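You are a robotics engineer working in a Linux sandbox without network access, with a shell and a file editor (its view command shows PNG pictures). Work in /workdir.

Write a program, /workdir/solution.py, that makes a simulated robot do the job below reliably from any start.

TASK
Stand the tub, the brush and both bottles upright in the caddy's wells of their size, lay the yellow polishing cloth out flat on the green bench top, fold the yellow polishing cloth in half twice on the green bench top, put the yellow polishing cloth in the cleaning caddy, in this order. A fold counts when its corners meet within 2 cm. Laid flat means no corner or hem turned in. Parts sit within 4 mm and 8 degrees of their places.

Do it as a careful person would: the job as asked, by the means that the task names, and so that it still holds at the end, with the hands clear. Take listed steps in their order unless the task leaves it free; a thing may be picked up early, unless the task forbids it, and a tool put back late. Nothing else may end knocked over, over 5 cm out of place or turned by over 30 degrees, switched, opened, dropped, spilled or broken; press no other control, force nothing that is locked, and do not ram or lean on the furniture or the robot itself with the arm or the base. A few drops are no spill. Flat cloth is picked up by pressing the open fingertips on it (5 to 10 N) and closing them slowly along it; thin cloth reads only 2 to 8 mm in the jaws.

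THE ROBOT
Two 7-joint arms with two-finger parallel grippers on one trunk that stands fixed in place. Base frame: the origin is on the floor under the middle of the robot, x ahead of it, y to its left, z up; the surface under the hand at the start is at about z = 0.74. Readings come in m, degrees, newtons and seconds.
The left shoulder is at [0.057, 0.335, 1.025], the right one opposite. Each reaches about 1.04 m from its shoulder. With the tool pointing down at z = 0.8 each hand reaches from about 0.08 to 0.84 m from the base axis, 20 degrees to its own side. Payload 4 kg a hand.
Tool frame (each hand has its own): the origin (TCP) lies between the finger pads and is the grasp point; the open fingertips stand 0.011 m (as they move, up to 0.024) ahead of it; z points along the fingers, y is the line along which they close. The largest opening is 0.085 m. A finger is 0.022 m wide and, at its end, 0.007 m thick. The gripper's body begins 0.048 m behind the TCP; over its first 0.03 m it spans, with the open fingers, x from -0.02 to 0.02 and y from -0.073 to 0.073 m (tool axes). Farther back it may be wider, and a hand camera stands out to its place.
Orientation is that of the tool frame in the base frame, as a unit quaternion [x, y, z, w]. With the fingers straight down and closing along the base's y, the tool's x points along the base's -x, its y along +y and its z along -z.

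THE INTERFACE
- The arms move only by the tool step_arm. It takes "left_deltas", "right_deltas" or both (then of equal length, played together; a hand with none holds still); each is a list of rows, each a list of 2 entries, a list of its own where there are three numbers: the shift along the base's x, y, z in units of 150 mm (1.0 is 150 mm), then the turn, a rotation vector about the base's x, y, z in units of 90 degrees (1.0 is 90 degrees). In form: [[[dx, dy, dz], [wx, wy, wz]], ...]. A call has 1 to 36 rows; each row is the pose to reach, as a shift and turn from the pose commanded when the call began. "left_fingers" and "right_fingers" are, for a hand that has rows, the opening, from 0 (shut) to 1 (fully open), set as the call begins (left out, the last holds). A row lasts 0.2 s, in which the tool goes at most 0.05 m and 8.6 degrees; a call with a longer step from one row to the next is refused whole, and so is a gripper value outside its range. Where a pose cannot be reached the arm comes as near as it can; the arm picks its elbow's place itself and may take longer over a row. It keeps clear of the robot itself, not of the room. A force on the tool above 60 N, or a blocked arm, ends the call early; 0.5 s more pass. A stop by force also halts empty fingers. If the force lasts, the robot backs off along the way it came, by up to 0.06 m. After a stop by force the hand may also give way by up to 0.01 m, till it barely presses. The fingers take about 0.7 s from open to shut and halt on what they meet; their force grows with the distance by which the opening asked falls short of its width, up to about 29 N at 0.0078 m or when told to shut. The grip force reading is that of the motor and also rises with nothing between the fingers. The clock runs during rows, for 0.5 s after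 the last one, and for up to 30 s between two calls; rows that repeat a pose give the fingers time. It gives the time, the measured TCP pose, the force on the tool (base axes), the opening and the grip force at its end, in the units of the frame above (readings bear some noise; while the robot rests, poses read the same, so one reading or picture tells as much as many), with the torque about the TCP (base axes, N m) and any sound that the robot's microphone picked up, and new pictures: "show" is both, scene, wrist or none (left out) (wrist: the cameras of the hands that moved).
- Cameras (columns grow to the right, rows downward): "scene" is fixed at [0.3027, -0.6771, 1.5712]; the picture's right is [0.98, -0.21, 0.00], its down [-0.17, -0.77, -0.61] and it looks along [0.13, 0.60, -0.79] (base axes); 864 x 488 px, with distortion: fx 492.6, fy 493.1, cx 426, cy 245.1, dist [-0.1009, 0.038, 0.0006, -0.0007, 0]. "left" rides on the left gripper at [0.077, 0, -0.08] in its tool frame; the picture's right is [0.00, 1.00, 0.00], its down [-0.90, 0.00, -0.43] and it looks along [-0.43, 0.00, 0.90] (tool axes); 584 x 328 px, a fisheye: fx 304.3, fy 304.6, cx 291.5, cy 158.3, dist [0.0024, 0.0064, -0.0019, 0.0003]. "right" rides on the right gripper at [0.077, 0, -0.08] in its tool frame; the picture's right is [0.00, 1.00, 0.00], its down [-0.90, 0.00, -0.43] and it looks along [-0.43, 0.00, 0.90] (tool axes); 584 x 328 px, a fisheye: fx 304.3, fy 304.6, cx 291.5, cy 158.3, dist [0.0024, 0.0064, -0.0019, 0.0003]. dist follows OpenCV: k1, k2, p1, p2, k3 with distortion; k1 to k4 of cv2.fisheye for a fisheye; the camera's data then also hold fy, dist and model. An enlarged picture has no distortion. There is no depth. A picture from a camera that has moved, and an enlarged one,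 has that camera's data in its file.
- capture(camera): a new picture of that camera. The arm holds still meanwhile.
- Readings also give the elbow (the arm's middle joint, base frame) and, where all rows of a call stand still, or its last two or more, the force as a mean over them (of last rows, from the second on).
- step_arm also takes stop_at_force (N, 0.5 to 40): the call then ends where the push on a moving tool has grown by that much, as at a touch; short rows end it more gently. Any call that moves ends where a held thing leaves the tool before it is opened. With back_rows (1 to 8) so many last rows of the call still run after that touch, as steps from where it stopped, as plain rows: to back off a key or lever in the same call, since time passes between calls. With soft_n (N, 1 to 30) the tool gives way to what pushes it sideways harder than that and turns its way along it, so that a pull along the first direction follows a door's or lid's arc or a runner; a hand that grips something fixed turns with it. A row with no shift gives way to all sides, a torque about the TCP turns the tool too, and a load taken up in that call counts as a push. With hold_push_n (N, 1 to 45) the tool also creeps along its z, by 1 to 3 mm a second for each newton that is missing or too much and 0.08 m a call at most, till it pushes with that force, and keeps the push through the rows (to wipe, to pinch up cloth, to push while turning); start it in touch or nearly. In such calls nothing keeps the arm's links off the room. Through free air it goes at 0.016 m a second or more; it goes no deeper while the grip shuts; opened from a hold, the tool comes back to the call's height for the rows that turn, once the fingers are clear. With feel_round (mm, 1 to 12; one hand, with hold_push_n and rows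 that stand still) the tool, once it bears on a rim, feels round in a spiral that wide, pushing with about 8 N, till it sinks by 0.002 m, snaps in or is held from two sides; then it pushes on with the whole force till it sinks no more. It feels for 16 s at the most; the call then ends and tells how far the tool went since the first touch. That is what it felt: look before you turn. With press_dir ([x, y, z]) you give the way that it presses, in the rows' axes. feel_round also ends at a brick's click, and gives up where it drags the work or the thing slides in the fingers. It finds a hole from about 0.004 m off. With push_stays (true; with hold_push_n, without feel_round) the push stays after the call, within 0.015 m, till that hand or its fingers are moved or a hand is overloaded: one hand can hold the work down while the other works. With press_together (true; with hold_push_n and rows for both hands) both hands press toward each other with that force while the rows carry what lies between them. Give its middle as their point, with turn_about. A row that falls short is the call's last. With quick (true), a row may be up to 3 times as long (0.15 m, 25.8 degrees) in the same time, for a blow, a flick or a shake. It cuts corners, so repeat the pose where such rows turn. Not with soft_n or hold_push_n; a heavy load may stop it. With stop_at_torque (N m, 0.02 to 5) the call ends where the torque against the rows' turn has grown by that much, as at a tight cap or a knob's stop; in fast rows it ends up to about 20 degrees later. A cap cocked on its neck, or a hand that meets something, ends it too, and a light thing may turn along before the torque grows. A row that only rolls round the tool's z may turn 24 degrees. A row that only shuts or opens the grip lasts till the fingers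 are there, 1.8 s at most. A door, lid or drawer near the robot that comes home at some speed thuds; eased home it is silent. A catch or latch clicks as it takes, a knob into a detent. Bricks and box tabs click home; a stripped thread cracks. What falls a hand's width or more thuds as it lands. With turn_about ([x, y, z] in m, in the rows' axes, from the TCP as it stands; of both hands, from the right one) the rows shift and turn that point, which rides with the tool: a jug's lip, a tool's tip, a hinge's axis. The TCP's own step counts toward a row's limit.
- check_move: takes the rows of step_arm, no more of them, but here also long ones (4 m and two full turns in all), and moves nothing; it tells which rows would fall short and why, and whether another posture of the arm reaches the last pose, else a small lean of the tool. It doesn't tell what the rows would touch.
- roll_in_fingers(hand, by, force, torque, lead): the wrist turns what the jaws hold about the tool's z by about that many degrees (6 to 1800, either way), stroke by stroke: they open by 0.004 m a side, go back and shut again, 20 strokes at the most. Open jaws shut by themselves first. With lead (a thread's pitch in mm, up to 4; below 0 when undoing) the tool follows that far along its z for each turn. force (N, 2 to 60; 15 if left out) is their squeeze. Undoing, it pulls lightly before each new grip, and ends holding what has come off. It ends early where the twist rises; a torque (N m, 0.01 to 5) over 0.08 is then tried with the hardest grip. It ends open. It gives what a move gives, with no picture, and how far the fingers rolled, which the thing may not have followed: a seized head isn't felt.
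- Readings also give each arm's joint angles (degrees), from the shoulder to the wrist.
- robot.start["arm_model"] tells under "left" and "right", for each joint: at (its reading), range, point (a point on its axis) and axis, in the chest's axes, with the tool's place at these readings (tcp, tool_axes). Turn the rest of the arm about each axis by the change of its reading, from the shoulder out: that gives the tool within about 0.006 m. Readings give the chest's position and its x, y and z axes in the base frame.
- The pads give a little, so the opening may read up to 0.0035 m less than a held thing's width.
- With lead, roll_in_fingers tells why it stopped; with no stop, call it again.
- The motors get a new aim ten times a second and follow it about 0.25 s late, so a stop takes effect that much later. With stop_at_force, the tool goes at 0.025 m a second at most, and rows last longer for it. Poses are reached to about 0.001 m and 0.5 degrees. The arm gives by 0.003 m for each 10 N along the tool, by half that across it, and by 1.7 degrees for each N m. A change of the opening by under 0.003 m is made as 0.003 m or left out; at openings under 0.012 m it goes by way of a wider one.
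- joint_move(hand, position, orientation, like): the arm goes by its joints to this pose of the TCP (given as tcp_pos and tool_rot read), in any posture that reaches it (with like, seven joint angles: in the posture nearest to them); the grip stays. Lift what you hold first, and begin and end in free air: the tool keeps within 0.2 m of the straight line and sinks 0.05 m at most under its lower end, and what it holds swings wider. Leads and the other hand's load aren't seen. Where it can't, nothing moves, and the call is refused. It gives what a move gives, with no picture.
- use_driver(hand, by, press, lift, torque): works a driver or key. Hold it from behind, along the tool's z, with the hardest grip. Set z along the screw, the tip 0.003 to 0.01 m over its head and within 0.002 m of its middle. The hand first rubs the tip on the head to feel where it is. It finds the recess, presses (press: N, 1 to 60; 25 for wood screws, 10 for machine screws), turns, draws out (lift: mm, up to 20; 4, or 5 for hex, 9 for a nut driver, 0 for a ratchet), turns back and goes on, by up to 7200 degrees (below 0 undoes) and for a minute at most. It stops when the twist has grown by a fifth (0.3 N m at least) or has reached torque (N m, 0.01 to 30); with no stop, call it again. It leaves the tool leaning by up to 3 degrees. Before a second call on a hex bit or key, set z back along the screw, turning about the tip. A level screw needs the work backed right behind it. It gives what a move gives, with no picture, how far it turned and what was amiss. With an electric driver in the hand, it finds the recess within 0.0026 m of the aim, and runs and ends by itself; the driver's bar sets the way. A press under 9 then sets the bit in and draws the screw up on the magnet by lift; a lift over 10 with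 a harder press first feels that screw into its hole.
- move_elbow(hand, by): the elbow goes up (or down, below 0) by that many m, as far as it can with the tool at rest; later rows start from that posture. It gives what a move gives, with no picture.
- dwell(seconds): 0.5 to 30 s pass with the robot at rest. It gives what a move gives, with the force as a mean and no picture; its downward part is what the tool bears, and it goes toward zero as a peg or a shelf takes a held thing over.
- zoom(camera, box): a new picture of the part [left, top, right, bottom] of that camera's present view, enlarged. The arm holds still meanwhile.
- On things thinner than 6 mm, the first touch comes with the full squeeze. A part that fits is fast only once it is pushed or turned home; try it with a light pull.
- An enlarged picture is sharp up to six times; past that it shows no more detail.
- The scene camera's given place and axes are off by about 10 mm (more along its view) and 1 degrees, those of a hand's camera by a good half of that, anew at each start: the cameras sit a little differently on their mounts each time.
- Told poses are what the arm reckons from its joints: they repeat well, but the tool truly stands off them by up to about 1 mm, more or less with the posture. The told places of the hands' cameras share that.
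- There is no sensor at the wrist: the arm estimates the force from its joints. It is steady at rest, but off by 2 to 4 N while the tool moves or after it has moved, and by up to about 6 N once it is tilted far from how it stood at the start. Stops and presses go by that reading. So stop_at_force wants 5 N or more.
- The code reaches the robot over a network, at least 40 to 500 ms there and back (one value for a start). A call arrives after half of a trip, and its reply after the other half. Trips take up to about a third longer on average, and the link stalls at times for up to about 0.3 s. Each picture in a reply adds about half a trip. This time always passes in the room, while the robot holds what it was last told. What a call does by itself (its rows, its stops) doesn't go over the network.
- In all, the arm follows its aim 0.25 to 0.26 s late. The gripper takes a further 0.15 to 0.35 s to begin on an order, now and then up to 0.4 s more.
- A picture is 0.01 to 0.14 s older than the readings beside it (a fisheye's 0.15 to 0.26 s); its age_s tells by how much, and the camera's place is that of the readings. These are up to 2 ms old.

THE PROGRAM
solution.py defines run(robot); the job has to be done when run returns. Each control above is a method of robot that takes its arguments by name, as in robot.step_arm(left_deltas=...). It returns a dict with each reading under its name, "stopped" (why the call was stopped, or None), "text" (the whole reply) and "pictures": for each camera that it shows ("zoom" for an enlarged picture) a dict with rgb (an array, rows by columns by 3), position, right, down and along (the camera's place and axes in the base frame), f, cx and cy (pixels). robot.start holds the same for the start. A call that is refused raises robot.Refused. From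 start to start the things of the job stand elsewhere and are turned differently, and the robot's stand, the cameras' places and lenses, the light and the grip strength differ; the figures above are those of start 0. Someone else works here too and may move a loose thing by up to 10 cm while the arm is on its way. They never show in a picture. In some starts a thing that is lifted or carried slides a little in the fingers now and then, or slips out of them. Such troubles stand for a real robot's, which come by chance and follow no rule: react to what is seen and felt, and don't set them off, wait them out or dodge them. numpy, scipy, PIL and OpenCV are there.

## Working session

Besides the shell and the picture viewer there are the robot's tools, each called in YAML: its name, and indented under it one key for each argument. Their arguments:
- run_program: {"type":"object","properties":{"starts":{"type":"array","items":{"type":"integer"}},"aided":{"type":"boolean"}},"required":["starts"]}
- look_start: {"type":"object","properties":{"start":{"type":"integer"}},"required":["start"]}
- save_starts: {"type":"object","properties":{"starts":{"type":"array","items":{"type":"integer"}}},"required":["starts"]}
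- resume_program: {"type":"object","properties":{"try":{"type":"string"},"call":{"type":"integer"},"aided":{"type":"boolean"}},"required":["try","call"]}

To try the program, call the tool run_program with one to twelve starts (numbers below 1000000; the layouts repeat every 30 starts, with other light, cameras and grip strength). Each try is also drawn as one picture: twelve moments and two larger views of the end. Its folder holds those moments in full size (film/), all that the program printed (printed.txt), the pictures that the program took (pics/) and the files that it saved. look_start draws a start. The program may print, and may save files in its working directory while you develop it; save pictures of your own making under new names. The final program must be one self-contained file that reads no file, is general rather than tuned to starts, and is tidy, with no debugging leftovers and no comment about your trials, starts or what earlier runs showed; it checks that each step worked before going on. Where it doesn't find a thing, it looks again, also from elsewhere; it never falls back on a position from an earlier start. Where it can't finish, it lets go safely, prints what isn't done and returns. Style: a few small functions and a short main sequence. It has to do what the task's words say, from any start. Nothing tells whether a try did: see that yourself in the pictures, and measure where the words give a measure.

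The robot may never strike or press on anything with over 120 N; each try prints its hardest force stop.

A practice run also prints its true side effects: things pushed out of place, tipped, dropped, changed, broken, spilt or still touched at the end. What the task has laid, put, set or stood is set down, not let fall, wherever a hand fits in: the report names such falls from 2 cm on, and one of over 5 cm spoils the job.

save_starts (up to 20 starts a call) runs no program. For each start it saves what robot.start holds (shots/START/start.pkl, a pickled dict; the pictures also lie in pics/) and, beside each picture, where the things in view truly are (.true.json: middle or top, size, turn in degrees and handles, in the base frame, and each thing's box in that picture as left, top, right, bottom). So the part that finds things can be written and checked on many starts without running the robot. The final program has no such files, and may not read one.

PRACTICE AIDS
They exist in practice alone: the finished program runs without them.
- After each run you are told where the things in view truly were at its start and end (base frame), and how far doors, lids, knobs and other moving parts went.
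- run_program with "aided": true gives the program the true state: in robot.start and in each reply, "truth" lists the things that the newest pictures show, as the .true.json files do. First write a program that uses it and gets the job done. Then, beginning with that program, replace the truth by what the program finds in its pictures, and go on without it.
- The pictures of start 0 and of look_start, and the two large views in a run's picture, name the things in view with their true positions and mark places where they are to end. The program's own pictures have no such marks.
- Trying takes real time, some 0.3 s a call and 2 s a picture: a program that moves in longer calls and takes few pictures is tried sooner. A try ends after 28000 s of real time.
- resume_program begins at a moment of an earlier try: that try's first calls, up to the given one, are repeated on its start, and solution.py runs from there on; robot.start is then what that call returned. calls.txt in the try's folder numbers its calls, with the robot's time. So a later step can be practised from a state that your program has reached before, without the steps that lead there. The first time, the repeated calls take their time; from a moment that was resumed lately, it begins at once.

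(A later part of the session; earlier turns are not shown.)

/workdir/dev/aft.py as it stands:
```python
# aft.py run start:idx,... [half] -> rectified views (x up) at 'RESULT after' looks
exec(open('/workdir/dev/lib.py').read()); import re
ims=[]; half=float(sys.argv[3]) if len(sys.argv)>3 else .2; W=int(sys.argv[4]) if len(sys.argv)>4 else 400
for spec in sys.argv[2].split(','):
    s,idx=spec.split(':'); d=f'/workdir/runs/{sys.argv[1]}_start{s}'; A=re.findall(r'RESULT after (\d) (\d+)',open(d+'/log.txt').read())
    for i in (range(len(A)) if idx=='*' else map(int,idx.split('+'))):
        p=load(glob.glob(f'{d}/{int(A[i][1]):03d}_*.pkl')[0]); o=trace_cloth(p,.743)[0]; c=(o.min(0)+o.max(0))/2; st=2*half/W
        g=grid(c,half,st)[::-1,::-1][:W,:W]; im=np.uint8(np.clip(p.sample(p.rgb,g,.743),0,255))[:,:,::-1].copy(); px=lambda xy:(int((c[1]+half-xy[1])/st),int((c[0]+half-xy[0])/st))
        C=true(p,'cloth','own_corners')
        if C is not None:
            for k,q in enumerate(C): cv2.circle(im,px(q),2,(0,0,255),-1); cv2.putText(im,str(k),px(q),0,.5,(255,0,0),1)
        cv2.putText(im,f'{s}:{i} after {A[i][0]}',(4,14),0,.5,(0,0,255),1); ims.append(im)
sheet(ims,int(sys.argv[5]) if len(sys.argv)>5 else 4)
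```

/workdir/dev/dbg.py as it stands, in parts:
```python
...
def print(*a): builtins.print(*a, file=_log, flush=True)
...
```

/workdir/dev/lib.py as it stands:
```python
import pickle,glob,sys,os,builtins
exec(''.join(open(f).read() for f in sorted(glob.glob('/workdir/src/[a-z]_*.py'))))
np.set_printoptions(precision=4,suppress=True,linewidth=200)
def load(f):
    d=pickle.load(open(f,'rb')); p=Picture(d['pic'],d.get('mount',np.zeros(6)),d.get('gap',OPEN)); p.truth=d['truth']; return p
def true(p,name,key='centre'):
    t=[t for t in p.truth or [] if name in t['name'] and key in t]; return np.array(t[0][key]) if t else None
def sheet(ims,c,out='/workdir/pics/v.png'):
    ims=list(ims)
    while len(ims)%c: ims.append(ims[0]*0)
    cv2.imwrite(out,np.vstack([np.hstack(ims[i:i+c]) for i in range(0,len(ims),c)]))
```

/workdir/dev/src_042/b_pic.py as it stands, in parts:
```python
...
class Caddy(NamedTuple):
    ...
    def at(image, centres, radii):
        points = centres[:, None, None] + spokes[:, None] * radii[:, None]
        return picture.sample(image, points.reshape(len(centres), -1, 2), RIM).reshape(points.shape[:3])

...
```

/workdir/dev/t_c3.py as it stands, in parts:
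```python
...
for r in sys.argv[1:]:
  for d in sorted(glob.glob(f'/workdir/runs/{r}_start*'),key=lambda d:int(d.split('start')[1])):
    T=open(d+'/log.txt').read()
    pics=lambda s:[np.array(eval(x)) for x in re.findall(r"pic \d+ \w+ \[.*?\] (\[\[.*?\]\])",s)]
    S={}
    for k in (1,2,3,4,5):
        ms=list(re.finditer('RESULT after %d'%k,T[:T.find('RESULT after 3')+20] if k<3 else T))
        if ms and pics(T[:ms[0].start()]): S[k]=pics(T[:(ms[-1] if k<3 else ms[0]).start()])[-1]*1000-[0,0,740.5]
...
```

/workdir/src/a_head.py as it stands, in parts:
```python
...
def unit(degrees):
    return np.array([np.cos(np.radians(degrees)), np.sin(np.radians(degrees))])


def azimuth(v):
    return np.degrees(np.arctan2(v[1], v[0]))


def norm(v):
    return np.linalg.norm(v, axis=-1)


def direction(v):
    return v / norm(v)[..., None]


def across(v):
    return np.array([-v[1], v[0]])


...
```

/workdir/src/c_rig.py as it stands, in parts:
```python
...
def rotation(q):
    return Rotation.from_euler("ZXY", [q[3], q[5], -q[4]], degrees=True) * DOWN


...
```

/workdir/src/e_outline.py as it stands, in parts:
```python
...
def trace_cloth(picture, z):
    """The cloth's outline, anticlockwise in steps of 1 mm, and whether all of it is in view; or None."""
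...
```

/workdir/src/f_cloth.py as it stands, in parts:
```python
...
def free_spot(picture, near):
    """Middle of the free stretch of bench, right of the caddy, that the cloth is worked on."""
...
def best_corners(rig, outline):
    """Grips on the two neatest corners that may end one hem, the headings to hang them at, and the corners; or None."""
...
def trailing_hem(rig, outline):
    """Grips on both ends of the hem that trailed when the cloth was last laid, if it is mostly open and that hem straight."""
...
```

View /workdir/pics/v.png

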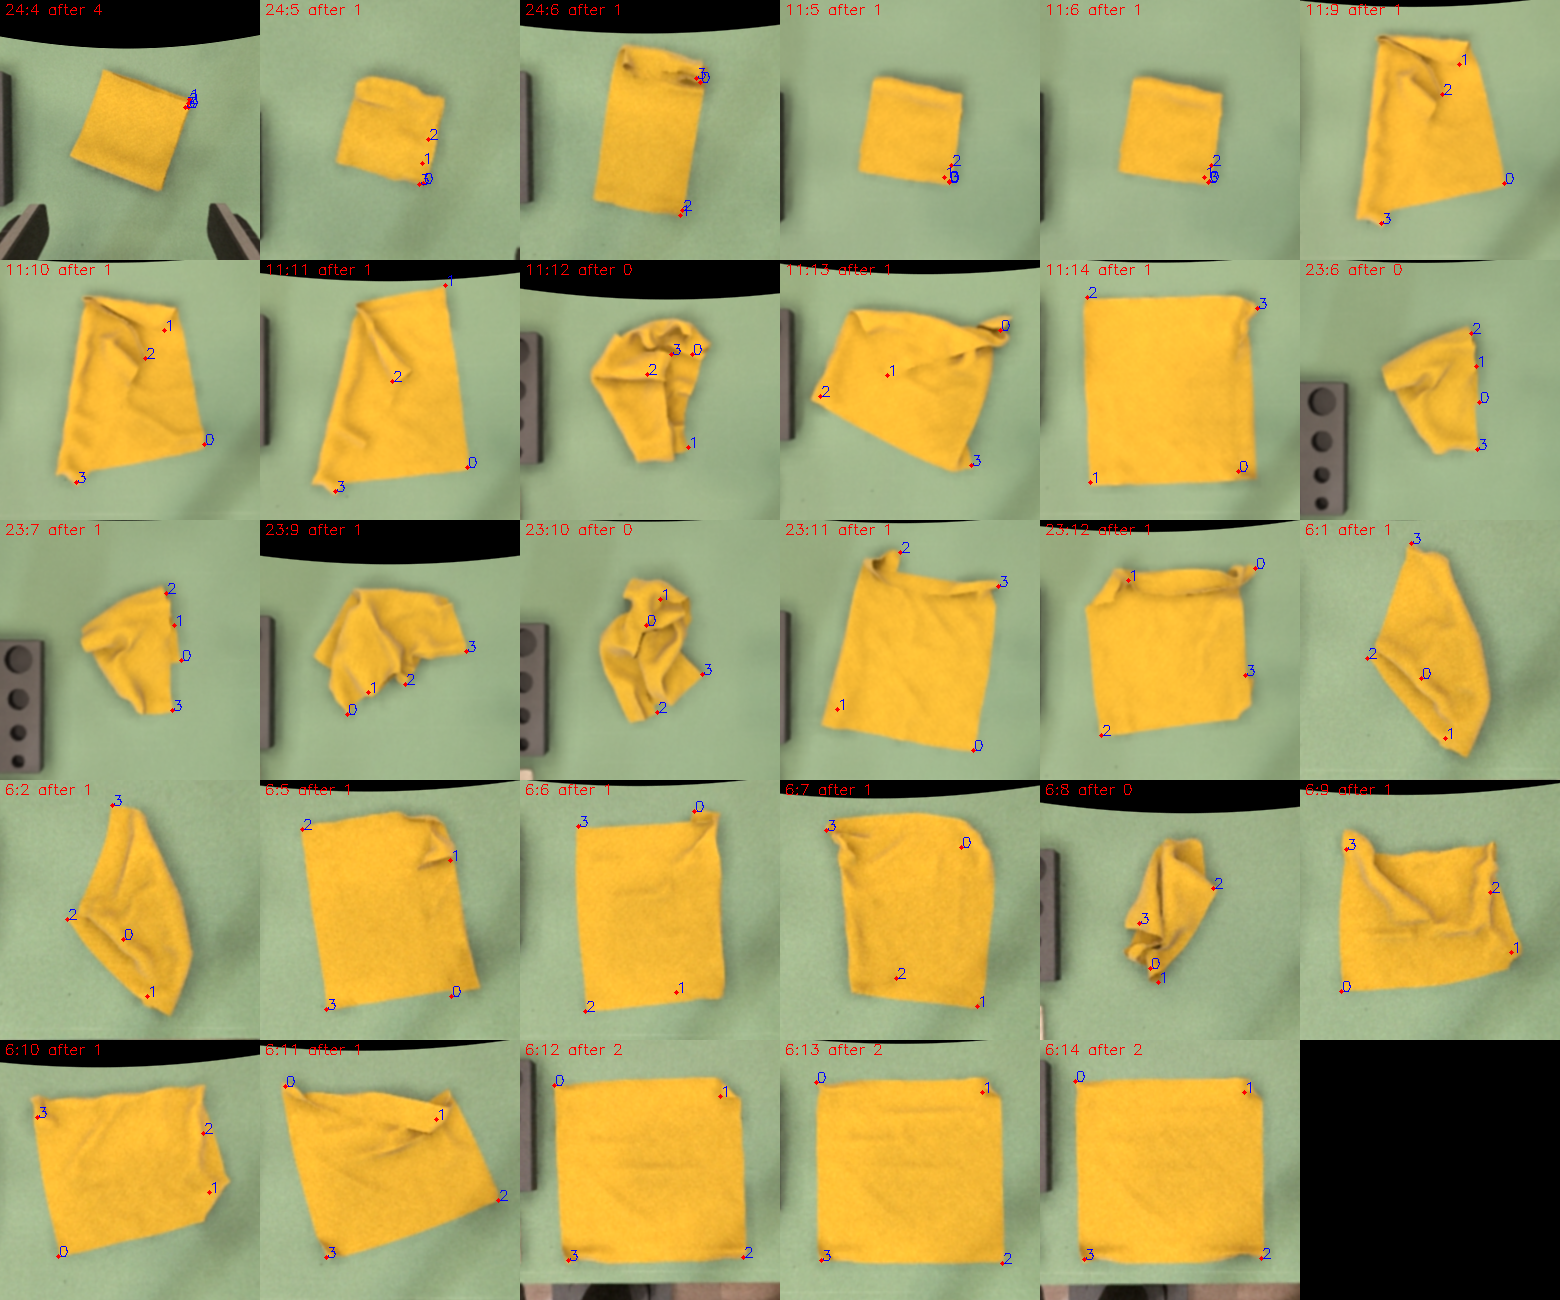

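```bash
cd /workdir && cat > dev/t_c3b.py <<'EOF'
exec(open('/workdir/dev/lib.py').read()); import re
rows=[]; ims=[]
class R: pass
for r in sys.argv[1:]:
  for d in sorted(glob.glob(f'/workdir/runs/{r}_start*'),key=lambda d:int(d.split('start')[1])):
    T=open(d+'/log.txt').read()
    pics=lambda s:[np.array(eval(x)) for x in re.findall(r"pic \d+ \w+ \[.*?\] (\[\[.*?\]\])",s)]
    A=re.findall(r'RESULT after (\d) (\d+)',T)
    if [a[0] for a in A[:4]]!=list('0123'): continue
    S=[pics(T[:T.find('RESULT after %d'%k)])[-1]*1000-[0,0,740.5] for k in range(4)]
    C=S[3]; a=C[0]+C[3]-C[1]-C[2]; a[2]=0; a/=np.linalg.norm(a); B=np.array([a,[-a[1],a[0],0]]).T
    L=re.findall(r"t=([\d.]+) \['pinch', 'shake_out'\] s \| l \[(.*?)\] .*\| r \[(.*?)\] F(\[.*?\]) g([\d.]+)/(\d+) q(\S+)",T)
    p=load(glob.glob(f'{d}/{int(A[0][1]):03d}_*.pkl')[0]); o=trace_cloth(p,.743)[0]
    rig=R(); rig.spot=free_spot(p,np.array([.49,-.2])); G,Hd,K=best_corners(rig,o); q=G['right']
    H=np.array(L[2][2].split(),float)+rotation(q).apply([0,0,.024]); h=(H[:2]*1000-S[0][3,:2]); hem=HEM=75
    k=K['right']; n=np.linalg.norm
    rows.append((C[3,2],f"{d.split('/')[-1].replace('start',''):7s} hem{azimuth(k.inward)-45:4.0f} hd{q[3]:4.0f} pitch{q[4]:4.0f} at({h@unit(azimuth(k.inward)-45):3.0f},{h@unit(azimuth(k.inward)+45):3.0f}) xy({h[0]:3.0f},{h[1]:3.0f}) g{L[-1][4]}/{L[-1][5]} | p1 e03{n(S[1][0]-S[1][3]):4.0f} e23{n(S[1][2]-S[1][3]):4.0f}| flat z3{S[2][3,2]:3.0f} e03{n(S[2][0]-S[2][3]):4.0f} e23{n(S[2][2]-S[2][3]):4.0f}| f1 c3-c0{np.int32((C[3]-C[0])@B)!s:10} z3 {C[3,2]:.0f}"))
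for r in sorted(rows): print(r[1])
EOF
python3 dev/t_c3b.py 048 049 050 051 053 054; python3 dev/aft.py 054 18:0+1+2+3,4:0+1+2+3,14:0+1+2+3 .2 380 4
```

```text
048_8   hem  48 hd -42 pitch   0 at( 28, 14) xy(  8, 30) g2.7/10 | p1 e03 309 e23 276| flat z3  0 e03 312 e23 308| f1 c3-c0[-7  3]    z3 0
051_10  hem  50 hd -40 pitch   0 at( 32, 11) xy( 12, 32) g2.4/3 | p1 e03 295 e23 257| flat z3  6 e03 307 e23 311| f1 c3-c0[-6  8]    z3 0
051_23  hem  48 hd -42 pitch   0 at( 28, 15) xy(  8, 30) g2.1/43 | p1 e03 309 e23 270| flat z3  2 e03 307 e23 313| f1 c3-c0[-2  4]    z3 0
053_17  hem  47 hd -43 pitch   0 at( 29, 14) xy(  9, 31) g2.8/40 | p1 e03 302 e23 276| flat z3  0 e03 310 e23 312| f1 c3-c0[-1  4]    z3 0
054_17  hem  48 hd -42 pitch   0 at( 29, 14) xy(  9, 31) g2.5/6 | p1 e03 299 e23 263| flat z3  8 e03 309 e23 309| f1 c3-c0[-8  4]    z3 0
054_23  hem  46 hd -44 pitch   0 at( 28, 16) xy(  8, 32) g2.4/43 | p1 e03 311 e23 277| flat z3  6 e03 306 e23 311| f1 c3-c0[-3  4]    z3 0
048_13  hem  47 hd -43 pitch   0 at( 28, 15) xy(  8, 31) g2.4/23 | p1 e03 308 e23 269| flat z3  0 e03 310 e23 312| f1 c3-c0[-3  6]    z3 2
048_23  hem  48 hd -42 pitch   0 at( 28, 15) xy(  8, 31) g2.8/9 | p1 e03 308 e23 279| flat z3  0 e03 308 e23 312| f1 c3-c0[-3  4]    z3 2
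049_21  hem  49 hd -41 pitch   0 at( 28, 10) xy( 11, 28) g2.3/33 | p1 e03 309 e23 271| flat z3  0 e03 311 e23 310| f1 c3-c0[-4  4]    z3 2
049_6   hem  48 hd -42 pitch   0 at( 29, 11) xy( 11, 29) g1.9/20 | p1 e03 308 e23 287| flat z3  0 e03 310 e23 311| f1 c3-c0[-3  4]    z3 2
049_7   hem  49 hd -41 pitch   0 at( 27, 12) xy(  9, 28) g1.9/32 | p1 e03 313 e23 263| flat z3  0 e03 311 e23 312| f1 c3-c0[-6  5]    z3 2
050_10  hem  49 hd -41 pitch   0 at( 32, 12) xy( 12, 32) g2.4/7 | p1 e03 304 e23 267| flat z3 10 e03 309 e23 308| f1 c3-c0[-8  9]    z3 2
051_17  hem  49 hd -41 pitch   0 at( 29, 14) xy(  9, 31) g2.5/14 | p1 e03 307 e23 260| flat z3  0 e03 310 e23 311| f1 c3-c0[-7  4]    z3 2
053_14  hem  48 hd -42 pitch   0 at( 28, 13) xy(  9, 30) g2.4/20 | p1 e03 311 e23 260| flat z3  0 e03 310 e23 306| f1 c3-c0[-5  5]    z3 2
053_23  hem  49 hd -41 pitch   0 at( 28, 15) xy(  7, 31) g2.4/43 | p1 e03 309 e23 267| flat z3  0 e03 308 e23 312| f1 c3-c0[-3  4]    z3 2
054_10  hem  50 hd -40 pitch   0 at( 33, 11) xy( 12, 32) g2.4/4 | p1 e03 310 e23 287| flat z3  0 e03 307 e23 311| f1 c3-c0[-4  4]    z3 2
054_15  hem  48 hd -42 pitch   0 at( 27, 13) xy(  8, 29) g3.0/8 | p1 e03 310 e23 273| flat z3  0 e03 312 e23 312| f1 c3-c0[-3  4]    z3 2
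054_7   hem  49 hd -41 pitch   0 at( 28, 13) xy(  9, 30) g2.9/5 | p1 e03 310 e23 283| flat z3  0 e03 309 e23 314| f1 c3-c0[-4  4]    z3 2
048_14  hem  49 hd -41 pitch   0 at( 29, 12) xy( 10, 30) g2.7/4 | p1 e03 314 e23 273| flat z3  0 e03 311 e23 313| f1 c3-c0[-3  4]    z3 2
048_3   hem  49 hd -41 pitch   0 at( 27, 14) xy(  8, 30) g2.9/6 | p1 e03 313 e23 278| flat z3  0 e03 310 e23 312| f1 c3-c0[-3  4]    z3 2
048_9   hem  50 hd -40 pitch   0 at( 27, 11) xy(  9, 28) g3.0/4 | p1 e03 309 e23 270| flat z3  0 e03 308 e23 311| f1 c3-c0[-4  4]    z3 2
049_1   hem  50 hd -40 pitch   0 at( 27, 12) xy(  8, 28) g2.4/22 | p1 e03 313 e23 278| flat z3  0 e03 309 e23 308| f1 c3-c0[-5  5]    z3 2
049_15  hem  48 hd -42 pitch   0 at( 28, 12) xy(  9, 29) g2.2/22 | p1 e03 311 e23 285| flat z3  0 e03 310 e23 313| f1 c3-c0[-4  4]    z3 2
049_22  hem  49 hd -41 pitch   0 at( 28, 14) xy(  8, 30) g2.9/4 | p1 e03 311 e23 277| flat z3  0 e03 301 e23 310| f1 c3-c0[-6  2]    z3 2
050_14  hem  50 hd -40 pitch   0 at( 29, 13) xy(  9, 30) g2.4/20 | p1 e03 316 e23 259| flat z3  0 e03 311 e23 305| f1 c3-c0[-6  3]    z3 2
050_17  hem  47 hd -43 pitch   0 at( 29, 13) xy( 10, 31) g2.5/4 | p1 e03 294 e23 261| flat z3  6 e03 309 e23 311| f1 c3-c0[-7  5]    z3 2
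051_11  hem  48 hd -42 pitch   0 at( 26, 16) xy(  5, 30) g2.4/23 | p1 e03 315 e23 275| flat z3  0 e03 306 e23 309| f1 c3-c0[-3  3]    z3 2
051_15  hem  47 hd -43 pitch   0 at( 27, 13) xy(  9, 29) g3.0/8 | p1 e03 309 e23 284| flat z3  0 e03 312 e23 311| f1 c3-c0[-4  4]    z3 2
051_3   hem  51 hd -39 pitch   0 at( 27, 15) xy(  6, 30) g2.9/7 | p1 e03 312 e23 273| flat z3  0 e03 311 e23 311| f1 c3-c0[-7  5]    z3 2
051_5   hem  48 hd -42 pitch   0 at( 26, 11) xy(  9, 27) g2.0/43 | p1 e03 311 e23 259| flat z3  0 e03 310 e23 310| f1 c3-c0[-3  4]    z3 2
053_3   hem  49 hd -41 pitch   0 at( 26, 14) xy(  7, 29) g2.9/7 | p1 e03 312 e23 274| flat z3  0 e03 310 e23 312| f1 c3-c0[-6  5]    z3 2
054_14  hem  49 hd -41 pitch   0 at( 29, 13) xy(  9, 30) g2.4/20 | p1 e03 315 e23 260| flat z3  0 e03 309 e23 305| f1 c3-c0[-4  4]    z3 2
048_11  hem  48 hd -42 pitch   0 at( 26, 16) xy(  6, 30) g2.4/23 | p1 e03 310 e23 279| flat z3  0 e03 309 e23 312| f1 c3-c0[-1  6]    z3 4
048_16  hem  48 hd -42 pitch   0 at( 29, 14) xy(  9, 31) g2.3/30 | p1 e03 306 e23 254| flat z3  0 e03 296 e23 312| f1 c3-c0[-6  7]    z3 4
049_19  hem  49 hd -41 pitch   0 at( 27, 13) xy(  8, 29) g2.8/9 | p1 e03 314 e23 280| flat z3  0 e03 310 e23 312| f1 c3-c0[-4  4]    z3 4
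049_2   hem  47 hd -43 pitch   0 at( 27, 12) xy( 10, 28) g2.7/3 | p1 e03 311 e23 279| flat z3  0 e03 309 e23 307| f1 c3-c0[-4  4]    z3 4
050_11  hem  48 hd -42 pitch   0 at( 25, 15) xy(  6, 29) g2.4/23 | p1 e03 313 e23 284| flat z3  0 e03 311 e23 311| f1 c3-c0[-2  3]    z3 4
050_3   hem  49 hd -41 pitch   0 at( 27, 14) xy(  7, 30) g2.9/4 | p1 e03 314 e23 283| flat z3  0 e03 306 e23 311| f1 c3-c0[-3  4]    z3 4
050_5   hem  48 hd -42 pitch   0 at( 26, 12) xy(  8, 28) g2.9/4 | p1 e03 311 e23 267| flat z3  0 e03 305 e23 310| f1 c3-c0[-3  3]    z3 4
051_6   hem  51 hd -39 pitch   0 at( 30, 10) xy( 11, 30) g2.6/20 | p1 e03 312 e23 295| flat z3  0 e03 310 e23 307| f1 c3-c0[-3  4]    z3 4
053_10  hem  51 hd -39 pitch   0 at( 32, 11) xy( 12, 32) g2.4/23 | p1 e03 306 e23 274| flat z3  0 e03 296 e23 309| f1 c3-c0[-6  6]    z3 4
053_15  hem  49 hd -41 pitch   0 at( 27, 13) xy(  8, 29) g2.2/23 | p1 e03 312 e23 270| flat z3  0 e03 310 e23 310| f1 c3-c0[-3  4]    z3 4
053_24  hem  50 hd -40 pitch   0 at( 25, 12) xy(  7, 27) g2.8/6 | p1 e03 314 e23 292| flat z3  0 e03 308 e23 310| f1 c3-c0[-2  4]    z3 4
053_5   hem  49 hd -41 pitch   0 at( 27, 11) xy(  9, 27) g2.0/42 | p1 e03 314 e23 284| flat z3  0 e03 307 e23 312| f1 c3-c0[-2  4]    z3 4
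050_23  hem  50 hd -40 pitch   0 at( 28, 15) xy(  7, 31) g2.8/5 | p1 e03 307 e23 248| flat z3  0 e03 289 e23 311| f1 c3-c0[-4  4]    z3 4
053_11  hem  49 hd -41 pitch   0 at( 27, 16) xy(  6, 31) g2.9/3 | p1 e03 312 e23 284| flat z3  0 e03 307 e23 311| f1 c3-c0[-1  2]    z3 4
054_11  hem  48 hd -42 pitch   0 at( 26, 15) xy(  6, 30) g2.4/23 | p1 e03 313 e23 287| flat z3  0 e03 305 e23 311| f1 c3-c0[-1  4]    z3 4
048_17  hem  48 hd -42 pitch   0 at( 29, 14) xy(  9, 31) g2.8/5 | p1 e03 305 e23 273| flat z3  0 e03 303 e23 312| f1 c3-c0[-3  0]    z3 6
049_12  hem  50 hd -40 pitch   0 at( 28, 12) xy(  9, 29) g2.7/3 | p1 e03 311 e23 277| flat z3  0 e03 308 e23 312| f1 c3-c0[-4  5]    z3 6
049_20  hem  48 hd -42 pitch   0 at( 29, 13) xy( 10, 30) g2.4/10 | p1 e03 306 e23 273| flat z3  0 e03 309 e23 310| f1 c3-c0[-5  9]    z3 6
050_6   hem  50 hd -40 pitch   0 at( 29, 10) xy( 11, 29) g2.6/20 | p1 e03 304 e23 278| flat z3  0 e03 301 e23 306| f1 c3-c0[-4  4]    z3 6
048_10  hem  50 hd -40 pitch   0 at( 33, 11) xy( 12, 33) g2.0/22 | p1 e03 300 e23 244| flat z3 12 e03 306 e23 304| f1 c3-c0[-8 14]    z3 8
050_4   hem  47 hd -43 pitch   0 at( 25, 13) xy(  8, 27) g2.1/33 | p1 e03 313 e23 254| flat z3  0 e03 303 e23 306| f1 c3-c0[-5  5]    z3 8
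051_24  hem  50 hd -40 pitch   0 at( 27, 12) xy(  8, 28) g2.4/23 | p1 e03 313 e23 280| flat z3  0 e03 308 e23 308| f1 c3-c0[-2  4]    z3 8
053_4   hem  47 hd -43 pitch   0 at( 24, 13) xy(  7, 27) g2.1/33 | p1 e03 310 e23 295| flat z3  0 e03 305 e23 308| f1 c3-c0[-3  6]    z3 8
054_24  hem  48 hd -42 pitch   0 at( 26, 12) xy(  8, 27) g40.0/0 | p1 e03 315 e23 262| flat z3  0 e03 307 e23 306| f1 c3-c0[-3  6]    z3 8
048_4   hem  49 hd -41 pitch   0 at( 25, 13) xy(  6, 27) g2.1/33 | p1 e03 315 e23 263| flat z3  0 e03 307 e23 305| f1 c3-c0[-3  6]    z3 10
048_24  hem  50 hd -40 pitch   0 at( 27, 12) xy(  8, 28) g2.4/22 | p1 e03 312 e23 281| flat z3  0 e03 307 e23 309| f1 c3-c0[-3  6]    z3 12
054_18  hem  49 hd -41 pitch   0 at( 24, 11) xy(  8, 25) g1.9/44 | p1 e03 310 e23 264| flat z3  0 e03 308 e23 309| f1 c3-c0[-16  12]  z3 12
050_24  hem  50 hd -40 pitch   0 at( 25, 12) xy(  7, 27) g2.8/6 | p1 e03 313 e23 261| flat z3  0 e03 307 e23 307| f1 c3-c0[-14  13]  z3 16
054_4   hem  50 hd -40 pitch   0 at( 25, 12) xy(  7, 28) g2.1/33 | p1 e03 313 e23 268| flat z3  0 e03 301 e23 306| f1 c3-c0[-10  14]  z3 18
```

View /workdir/pics/v.png

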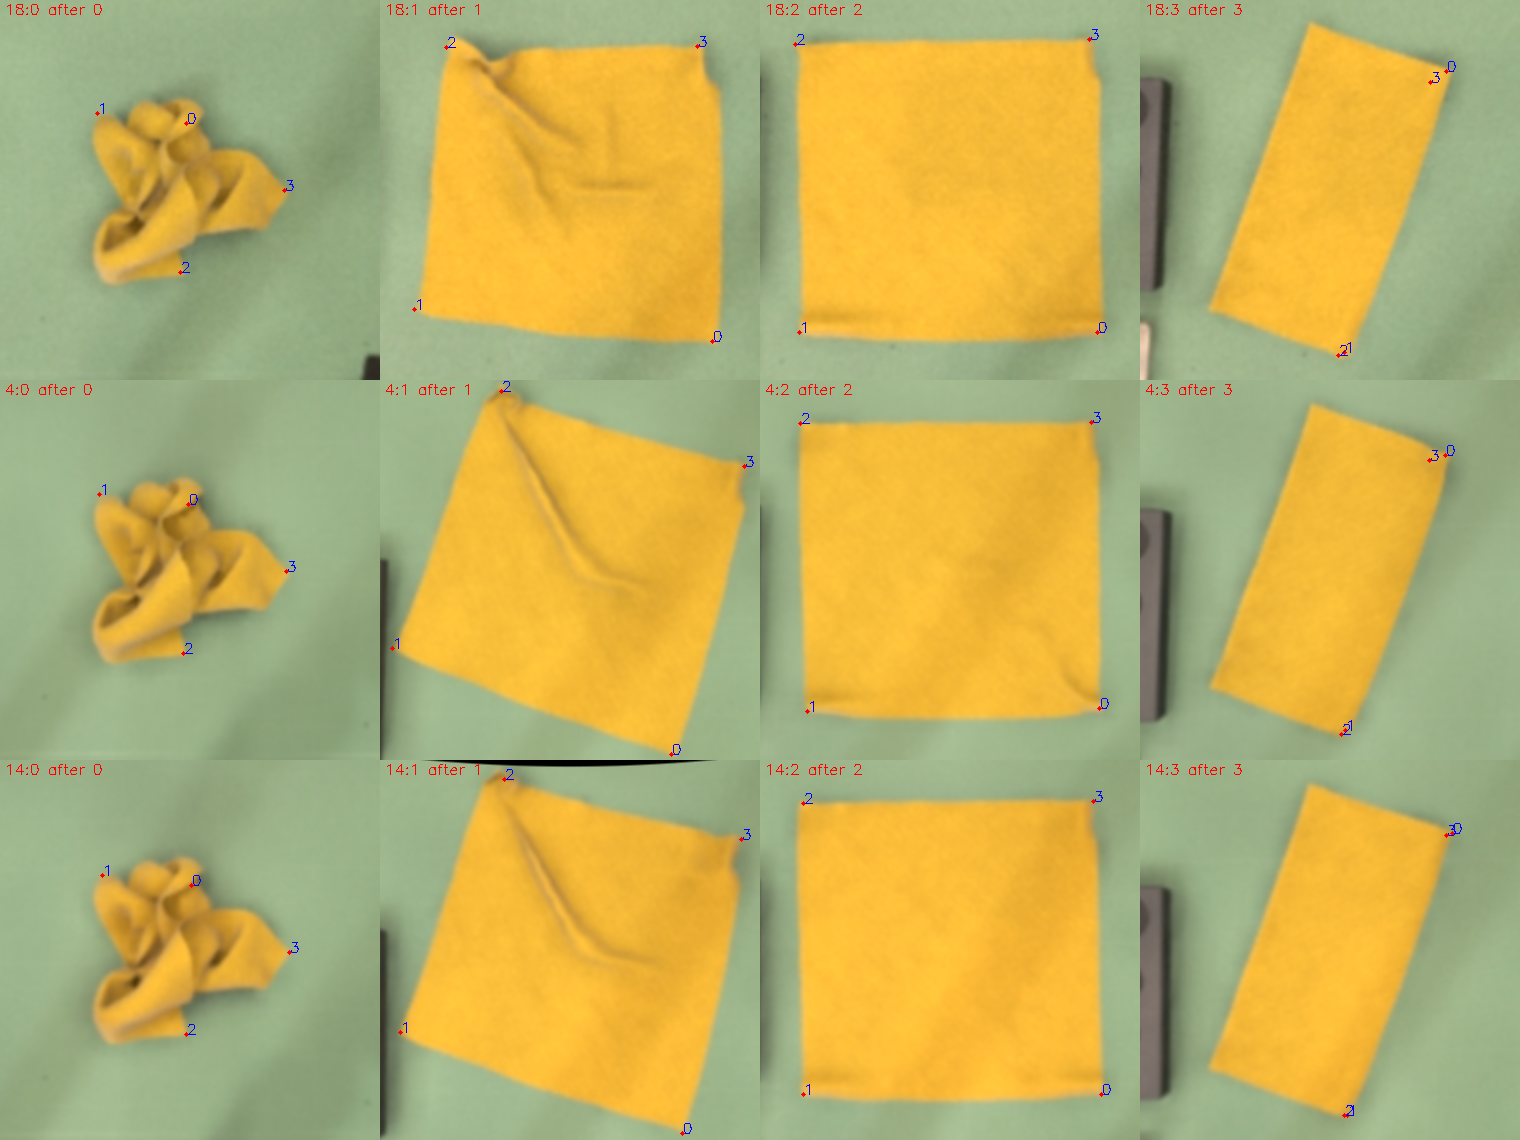

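```bash
cd /workdir && cat > dev/t_p2.py <<'EOF'
exec(open('/workdir/dev/lib.py').read()); import re
rows=[]
class R: pass
for r in sys.argv[1:]:
  for d in sorted(glob.glob(f'/workdir/runs/{r}_start*'),key=lambda d:int(d.split('start')[1])):
    T=open(d+'/log.txt').read()
    pics=lambda s:[np.array(eval(x)) for x in re.findall(r"pic \d+ \w+ \[.*?\] (\[\[.*?\]\])",s)]
    A=re.findall(r'RESULT after (\d) (\d+)',T)
    if [a[0] for a in A[:3]]!=list('012'): continue
    ok=len(A)>3 and A[3][0]=='3'
    S=[pics(T[:T.find('RESULT after %d'%k)])[-1]*1000-[0,0,740.5] for k in range(3)]
    L=re.findall(r"t=([\d.]+) \['pinch', 'draw_flat'\] s \| l \[(.*?)\] .*g([\d.]+)/.*\| r \[(.*?)\] F(\[.*?\]) g([\d.]+)/(\d+) q(\S+)",T)
    p=load(glob.glob(f'{d}/{int(A[0][1]):03d}_*.pkl')[0]); rig=R(); rig.spot=free_spot(p,np.array([.49,-.2])); rig.drawn=1
    p=load(glob.glob(f'{d}/{int(A[1][1]):03d}_*.pkl')[0]); o=trace_cloth(p,.743)[0]; G=trailing_hem(rig,o)
    if G is None: continue
    Hl=(np.array(L[0][1].split(),float)+rotation(G['left']).apply([0,0,.024]))[:2]*1000; Hr=(np.array(L[0][3].split(),float)+rotation(G['right']).apply([0,0,.024]))[:2]*1000
    C=S[1]; al=direction((C[1]-C[0])[:2]); inw=-across(al); n=np.linalg.norm; F=S[2]
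    hr=(Hr-C[0,:2]); hl=Hl-C[1,:2]
    rows.append((hr@inw,f"{d.split('/')[-1].replace('start',''):7s} R({hr@al:3.0f},{hr@inw:3.0f}) p{G['right'][4]:3.0f} g{L[3][5]} e03{n(F[0]-F[3]):4.0f} z0{F[0,2]:3.0f} | L({-hl@al:3.0f},{hl@inw:3.0f}) p{G['left'][4]:3.0f} g{L[3][2]} e12{n(F[1]-F[2]):4.0f} z1{F[1,2]:3.0f} z2{F[2,2]:3.0f} e01{n(F[1]-F[0]):4.0f} {'' if ok else 'NOT FLAT'}"))
for r in sorted(rows): print(r[1])
EOF
python3 dev/t_p2.py 048 049 050 051 053 054 | awk '{printf "%s%s", $0, (NR%1?"\t":"\n")}' | tr -s ' '
```

```text
054_11 R( 14, 11) p 0 g2.4 e03 305 z0 2 | L( 16, 8) p 0 g2.4 e12 308 z1 0 z2 2 e01 309 
054_3 R( 14, 12) p 0 g2.4 e03 280 z0 2 | L( 17, 13) p 0 g2.4 e12 308 z1 0 z2 0 e01 309 NOT FLAT
053_11 R( 14, 12) p 0 g2.4 e03 307 z0 0 | L( 15, 7) p 0 g2.4 e12 305 z1 2 z2 2 e01 309 
050_11 R( 13, 12) p 0 g2.4 e03 311 z0 0 | L( 17, 8) p 0 g2.4 e12 305 z1 0 z2 12 e01 311 
051_11 R( 13, 12) p 0 g2.4 e03 306 z0 2 | L( 15, 8) p 0 g2.4 e12 300 z1 2 z2 16 e01 309 
051_3 R( 14, 12) p 0 g2.4 e03 311 z0 2 | L( 17, 11) p 0 g2.9 e12 309 z1 0 z2 0 e01 312 
048_11 R( 13, 13) p 0 g2.4 e03 309 z0 0 | L( 16, 9) p 0 g2.4 e12 304 z1 0 z2 12 e01 312 
050_5 R( 10, 13) p 0 g2.4 e03 305 z0 4 | L( 19, 14) p 0 g2.4 e12 304 z1 0 z2 2 e01 303 
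048_3 R( 16, 13) p 0 g2.4 e03 310 z0 0 | L( 16, 11) p 0 g2.4 e12 309 z1 0 z2 0 e01 314 
054_23 R( 18, 13) p 0 g2.4 e03 306 z0 2 | L( 13, 13) p 0 g2.4 e12 307 z1 0 z2 2 e01 313 
054_18 R( 11, 13) p 0 g2.5 e03 308 z0 0 | L( 18, 12) p 0 g2.5 e12 303 z1 0 z2 12 e01 313 
053_23 R( 18, 13) p 0 g2.4 e03 308 z0 0 | L( 12, 13) p 0 g2.4 e12 305 z1 0 z2 12 e01 314 
048_4 R( 14, 14) p 0 g2.4 e03 307 z0 2 | L( 18, 15) p 0 g2.4 e12 306 z1 0 z2 8 e01 311 
053_15 R( 12, 14) p 0 g2.2 e03 310 z0 2 | L( 20, 14) p 0 g2.2 e12 305 z1 0 z2 0 e01 313 
051_23 R( 18, 14) p 0 g2.4 e03 307 z0 0 | L( 14, 13) p 0 g2.4 e12 308 z1 0 z2 8 e01 313 
053_3 R( 17, 14) p 0 g2.4 e03 310 z0 0 | L( 16, 11) p 0 g2.4 e12 307 z1 0 z2 0 e01 310 
048_23 R( 18, 14) p 0 g2.4 e03 308 z0 0 | L( 13, 13) p 0 g2.4 e12 303 z1 0 z2 12 e01 314 
053_4 R( 12, 14) p 0 g2.4 e03 305 z0 4 | L( 29, 15) p 0 g2.4 e12 308 z1 0 z2 10 e01 311 
051_5 R( 15, 14) p 0 g2.4 e03 310 z0 0 | L( 17, 13) p 0 g2.9 e12 303 z1 0 z2 12 e01 312 
050_3 R( 15, 14) p 0 g2.4 e03 306 z0 2 | L( 16, 12) p 0 g2.4 e12 307 z1 0 z2 0 e01 313 
050_23 R( 17, 14) p 0 g2.4 e03 289 z0 2 | L( 13, 13) p 0 g2.8 e12 307 z1 0 z2 0 e01 309 
049_19 R( 17, 14) p 0 g2.4 e03 310 z0 0 | L( 17, 13) p 0 g2.4 e12 304 z1 0 z2 12 e01 313 
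054_24 R( 12, 14) p 0 g2.4 e03 307 z0 2 | L( 21, 14) p 0 g2.4 e12 306 z1 0 z2 12 e01 312 
051_24 R( 11, 14) p 0 g2.4 e03 308 z0 4 | L( 20, 13) p 0 g2.4 e12 308 z1 0 z2 10 e01 313 
053_14 R( 17, 15) p 0 g2.4 e03 310 z0 0 | L( 14, 12) p 0 g2.4 e12 306 z1 0 z2 10 e01 314 
049_7 R( 15, 15) p 0 g2.4 e03 311 z0 0 | L( 16, 13) p 0 g2.4 e12 306 z1 0 z2 0 e01 311 
053_24 R( 12, 15) p 0 g2.4 e03 308 z0 2 | L( 30, 14) p 0 g2.4 e12 304 z1 0 z2 14 e01 313 
048_16 R( 13, 15) p 0 g2.3 e03 296 z0 4 | L( 16, 14) p 0 g2.7 e12 307 z1 0 z2 0 e01 311 
048_8 R( 16, 15) p 0 g2.4 e03 312 z0 0 | L( 18, 13) p 0 g2.7 e12 306 z1 0 z2 0 e01 311 
049_22 R( 15, 15) p 0 g1.9 e03 301 z0 2 | L( 17, 14) p 0 g2.4 e12 311 z1 0 z2 0 e01 313 
048_13 R( 18, 15) p 0 g2.4 e03 310 z0 0 | L( 15, 13) p 0 g2.4 e12 305 z1 0 z2 10 e01 313 
053_5 R( 13, 15) p 0 g2.4 e03 307 z0 0 | L( 18, 14) p 0 g2.9 e12 308 z1 0 z2 2 e01 311 
049_12 R( 14, 15) p 0 g2.5 e03 308 z0 2 | L( 18, 14) p 0 g2.5 e12 300 z1 0 z2 12 e01 309 
050_24 R( 13, 15) p 0 g2.4 e03 307 z0 0 | L( 19, 14) p 0 g2.4 e12 306 z1 0 z2 12 e01 314 
049_1 R( 14, 15) p 0 g2.4 e03 309 z0 0 | L( 20, 14) p 0 g2.4 e12 305 z1 0 z2 2 e01 313 
054_4 R( 13, 15) p 0 g2.4 e03 301 z0 2 | L( 18, 14) p 0 g2.4 e12 303 z1 0 z2 10 e01 308 
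050_4 R( 14, 16) p 0 g2.4 e03 303 z0 6 | L( 18, 15) p 0 g2.8 e12 304 z1 0 z2 12 e01 307 
051_8 R( 15, 16) p 0 g2.4 e03 310 z0 0 | L(-11, 8) p 0 g3.6 e12 305 z1 20 z2 2 e01 259 NOT FLAT
054_15 R( 17, 16) p 0 g2.2 e03 312 z0 0 | L( 17, 14) p 0 g2.2 e12 301 z1 0 z2 14 e01 313 
051_6 R( 11, 16) p 0 g2.6 e03 310 z0 0 | L( 17, 17) p 0 g2.9 e12 308 z1 0 z2 0 e01 312 
048_24 R( 12, 16) p 0 g2.4 e03 307 z0 2 | L( 19, 13) p 0 g2.4 e12 308 z1 0 z2 14 e01 313 
054_7 R( 15, 16) p 0 g2.4 e03 309 z0 0 | L( 17, 14) p 0 g2.4 e12 306 z1 0 z2 8 e01 315 
050_8 R( 16, 16) p 0 g2.4 e03 309 z0 2 | L( 19, 13) p 0 g2.7 e12 293 z1 0 z2 0 e01 314 NOT FLAT
049_2 R( 17, 16) p 0 g2.4 e03 309 z0 0 | L( 16, 15) p 0 g2.4 e12 308 z1 0 z2 0 e01 313 
050_14 R( 18, 16) p 0 g2.4 e03 311 z0 0 | L( 15, 12) p 0 g2.4 e12 305 z1 0 z2 12 e01 312 
049_15 R( 15, 16) p 0 g2.2 e03 310 z0 0 | L( 16, 14) p 0 g3.0 e12 309 z1 0 z2 0 e01 312 
048_9 R( 14, 16) p 0 g2.2 e03 308 z0 0 | L( 17, 14) p 0 g2.2 e12 306 z1 0 z2 8 e01 313 
053_8 R( 16, 16) p 0 g2.4 e03 309 z0 0 | L( 19, 13) p 0 g2.4 e12 294 z1 0 z2 8 e01 312 NOT FLAT
053_17 R( 18, 16) p 0 g2.5 e03 310 z0 0 | L( 16, 14) p 0 g2.5 e12 303 z1 0 z2 12 e01 312 
051_17 R( 17, 17) p 0 g2.5 e03 310 z0 0 | L( 16, 14) p 0 g2.5 e12 304 z1 0 z2 0 e01 312 
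051_15 R( 15, 17) p 0 g2.2 e03 312 z0 0 | L( 18, 14) p 0 g3.0 e12 306 z1 0 z2 8 e01 313 
050_17 R( 18, 17) p 0 g2.5 e03 309 z0 0 | L( 15, 15) p 0 g2.8 e12 308 z1 0 z2 4 e01 311 
054_14 R( 17, 17) p 0 g2.4 e03 309 z0 0 | L( 15, 12) p 0 g2.4 e12 307 z1 0 z2 10 e01 313 
048_17 R( 17, 17) p 0 g2.0 e03 303 z0 10 | L( 17, 14) p 0 g2.8 e12 302 z1 0 z2 0 e01 305 
049_20 R( 16, 17) p 0 g2.4 e03 309 z0 2 | L( 17, 15) p 0 g2.7 e12 307 z1 0 z2 0 e01 311 
050_6 R( 12, 17) p 0 g2.6 e03 301 z0 2 | L( 18, 15) p 0 g2.6 e12 302 z1 0 z2 8 e01 307 
048_14 R( 15, 17) p 0 g2.4 e03 311 z0 0 | L( 17, 14) p 0 g2.4 e12 307 z1 0 z2 6 e01 313 
054_17 R( 16, 18) p 0 g2.5 e03 309 z0 0 | L( 17, 14) p 0 g2.8 e12 307 z1 0 z2 0 e01 310 
049_21 R( 16, 18) p 0 g2.3 e03 311 z0 0 | L( 17, 15) p 0 g2.7 e12 309 z1 0 z2 0 e01 313 
053_6 R( 16, 19) p 0 g2.6 e03 303 z0 0 | L( 16, 15) p 0 g3.2 e12 309 z1 0 z2 0 e01 299 NOT FLAT
054_10 R( 18, 19) p 0 g2.4 e03 307 z0 0 | L( 15, 14) p 0 g2.4 e12 306 z1 0 z2 0 e01 313 
049_6 R( 16, 19) p 0 g2.6 e03 310 z0 0 | L( 17, 15) p 0 g2.9 e12 305 z1 0 z2 18 e01 312 
050_10 R( 18, 19) p 0 g2.4 e03 309 z0 0 | L( 15, 17) p 0 g2.4 e12 306 z1 0 z2 8 e01 312 
053_10 R( 19, 20) p 0 g2.4 e03 296 z0 6 | L( 16, 15) p 0 g2.8 e12 302 z1 2 z2 2 e01 307 
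048_10 R( 18, 20) p 0 g2.4 e03 306 z0 0 | L( 16, 15) p 0 g2.8 e12 307 z1 0 z2 0 e01 312 
051_10 R( 19, 20) p 0 g3.2 e03 307 z0 0 | L( 16, 16) p 0 g2.4 e12 309 z1 0 z2 0 e01 312 
```

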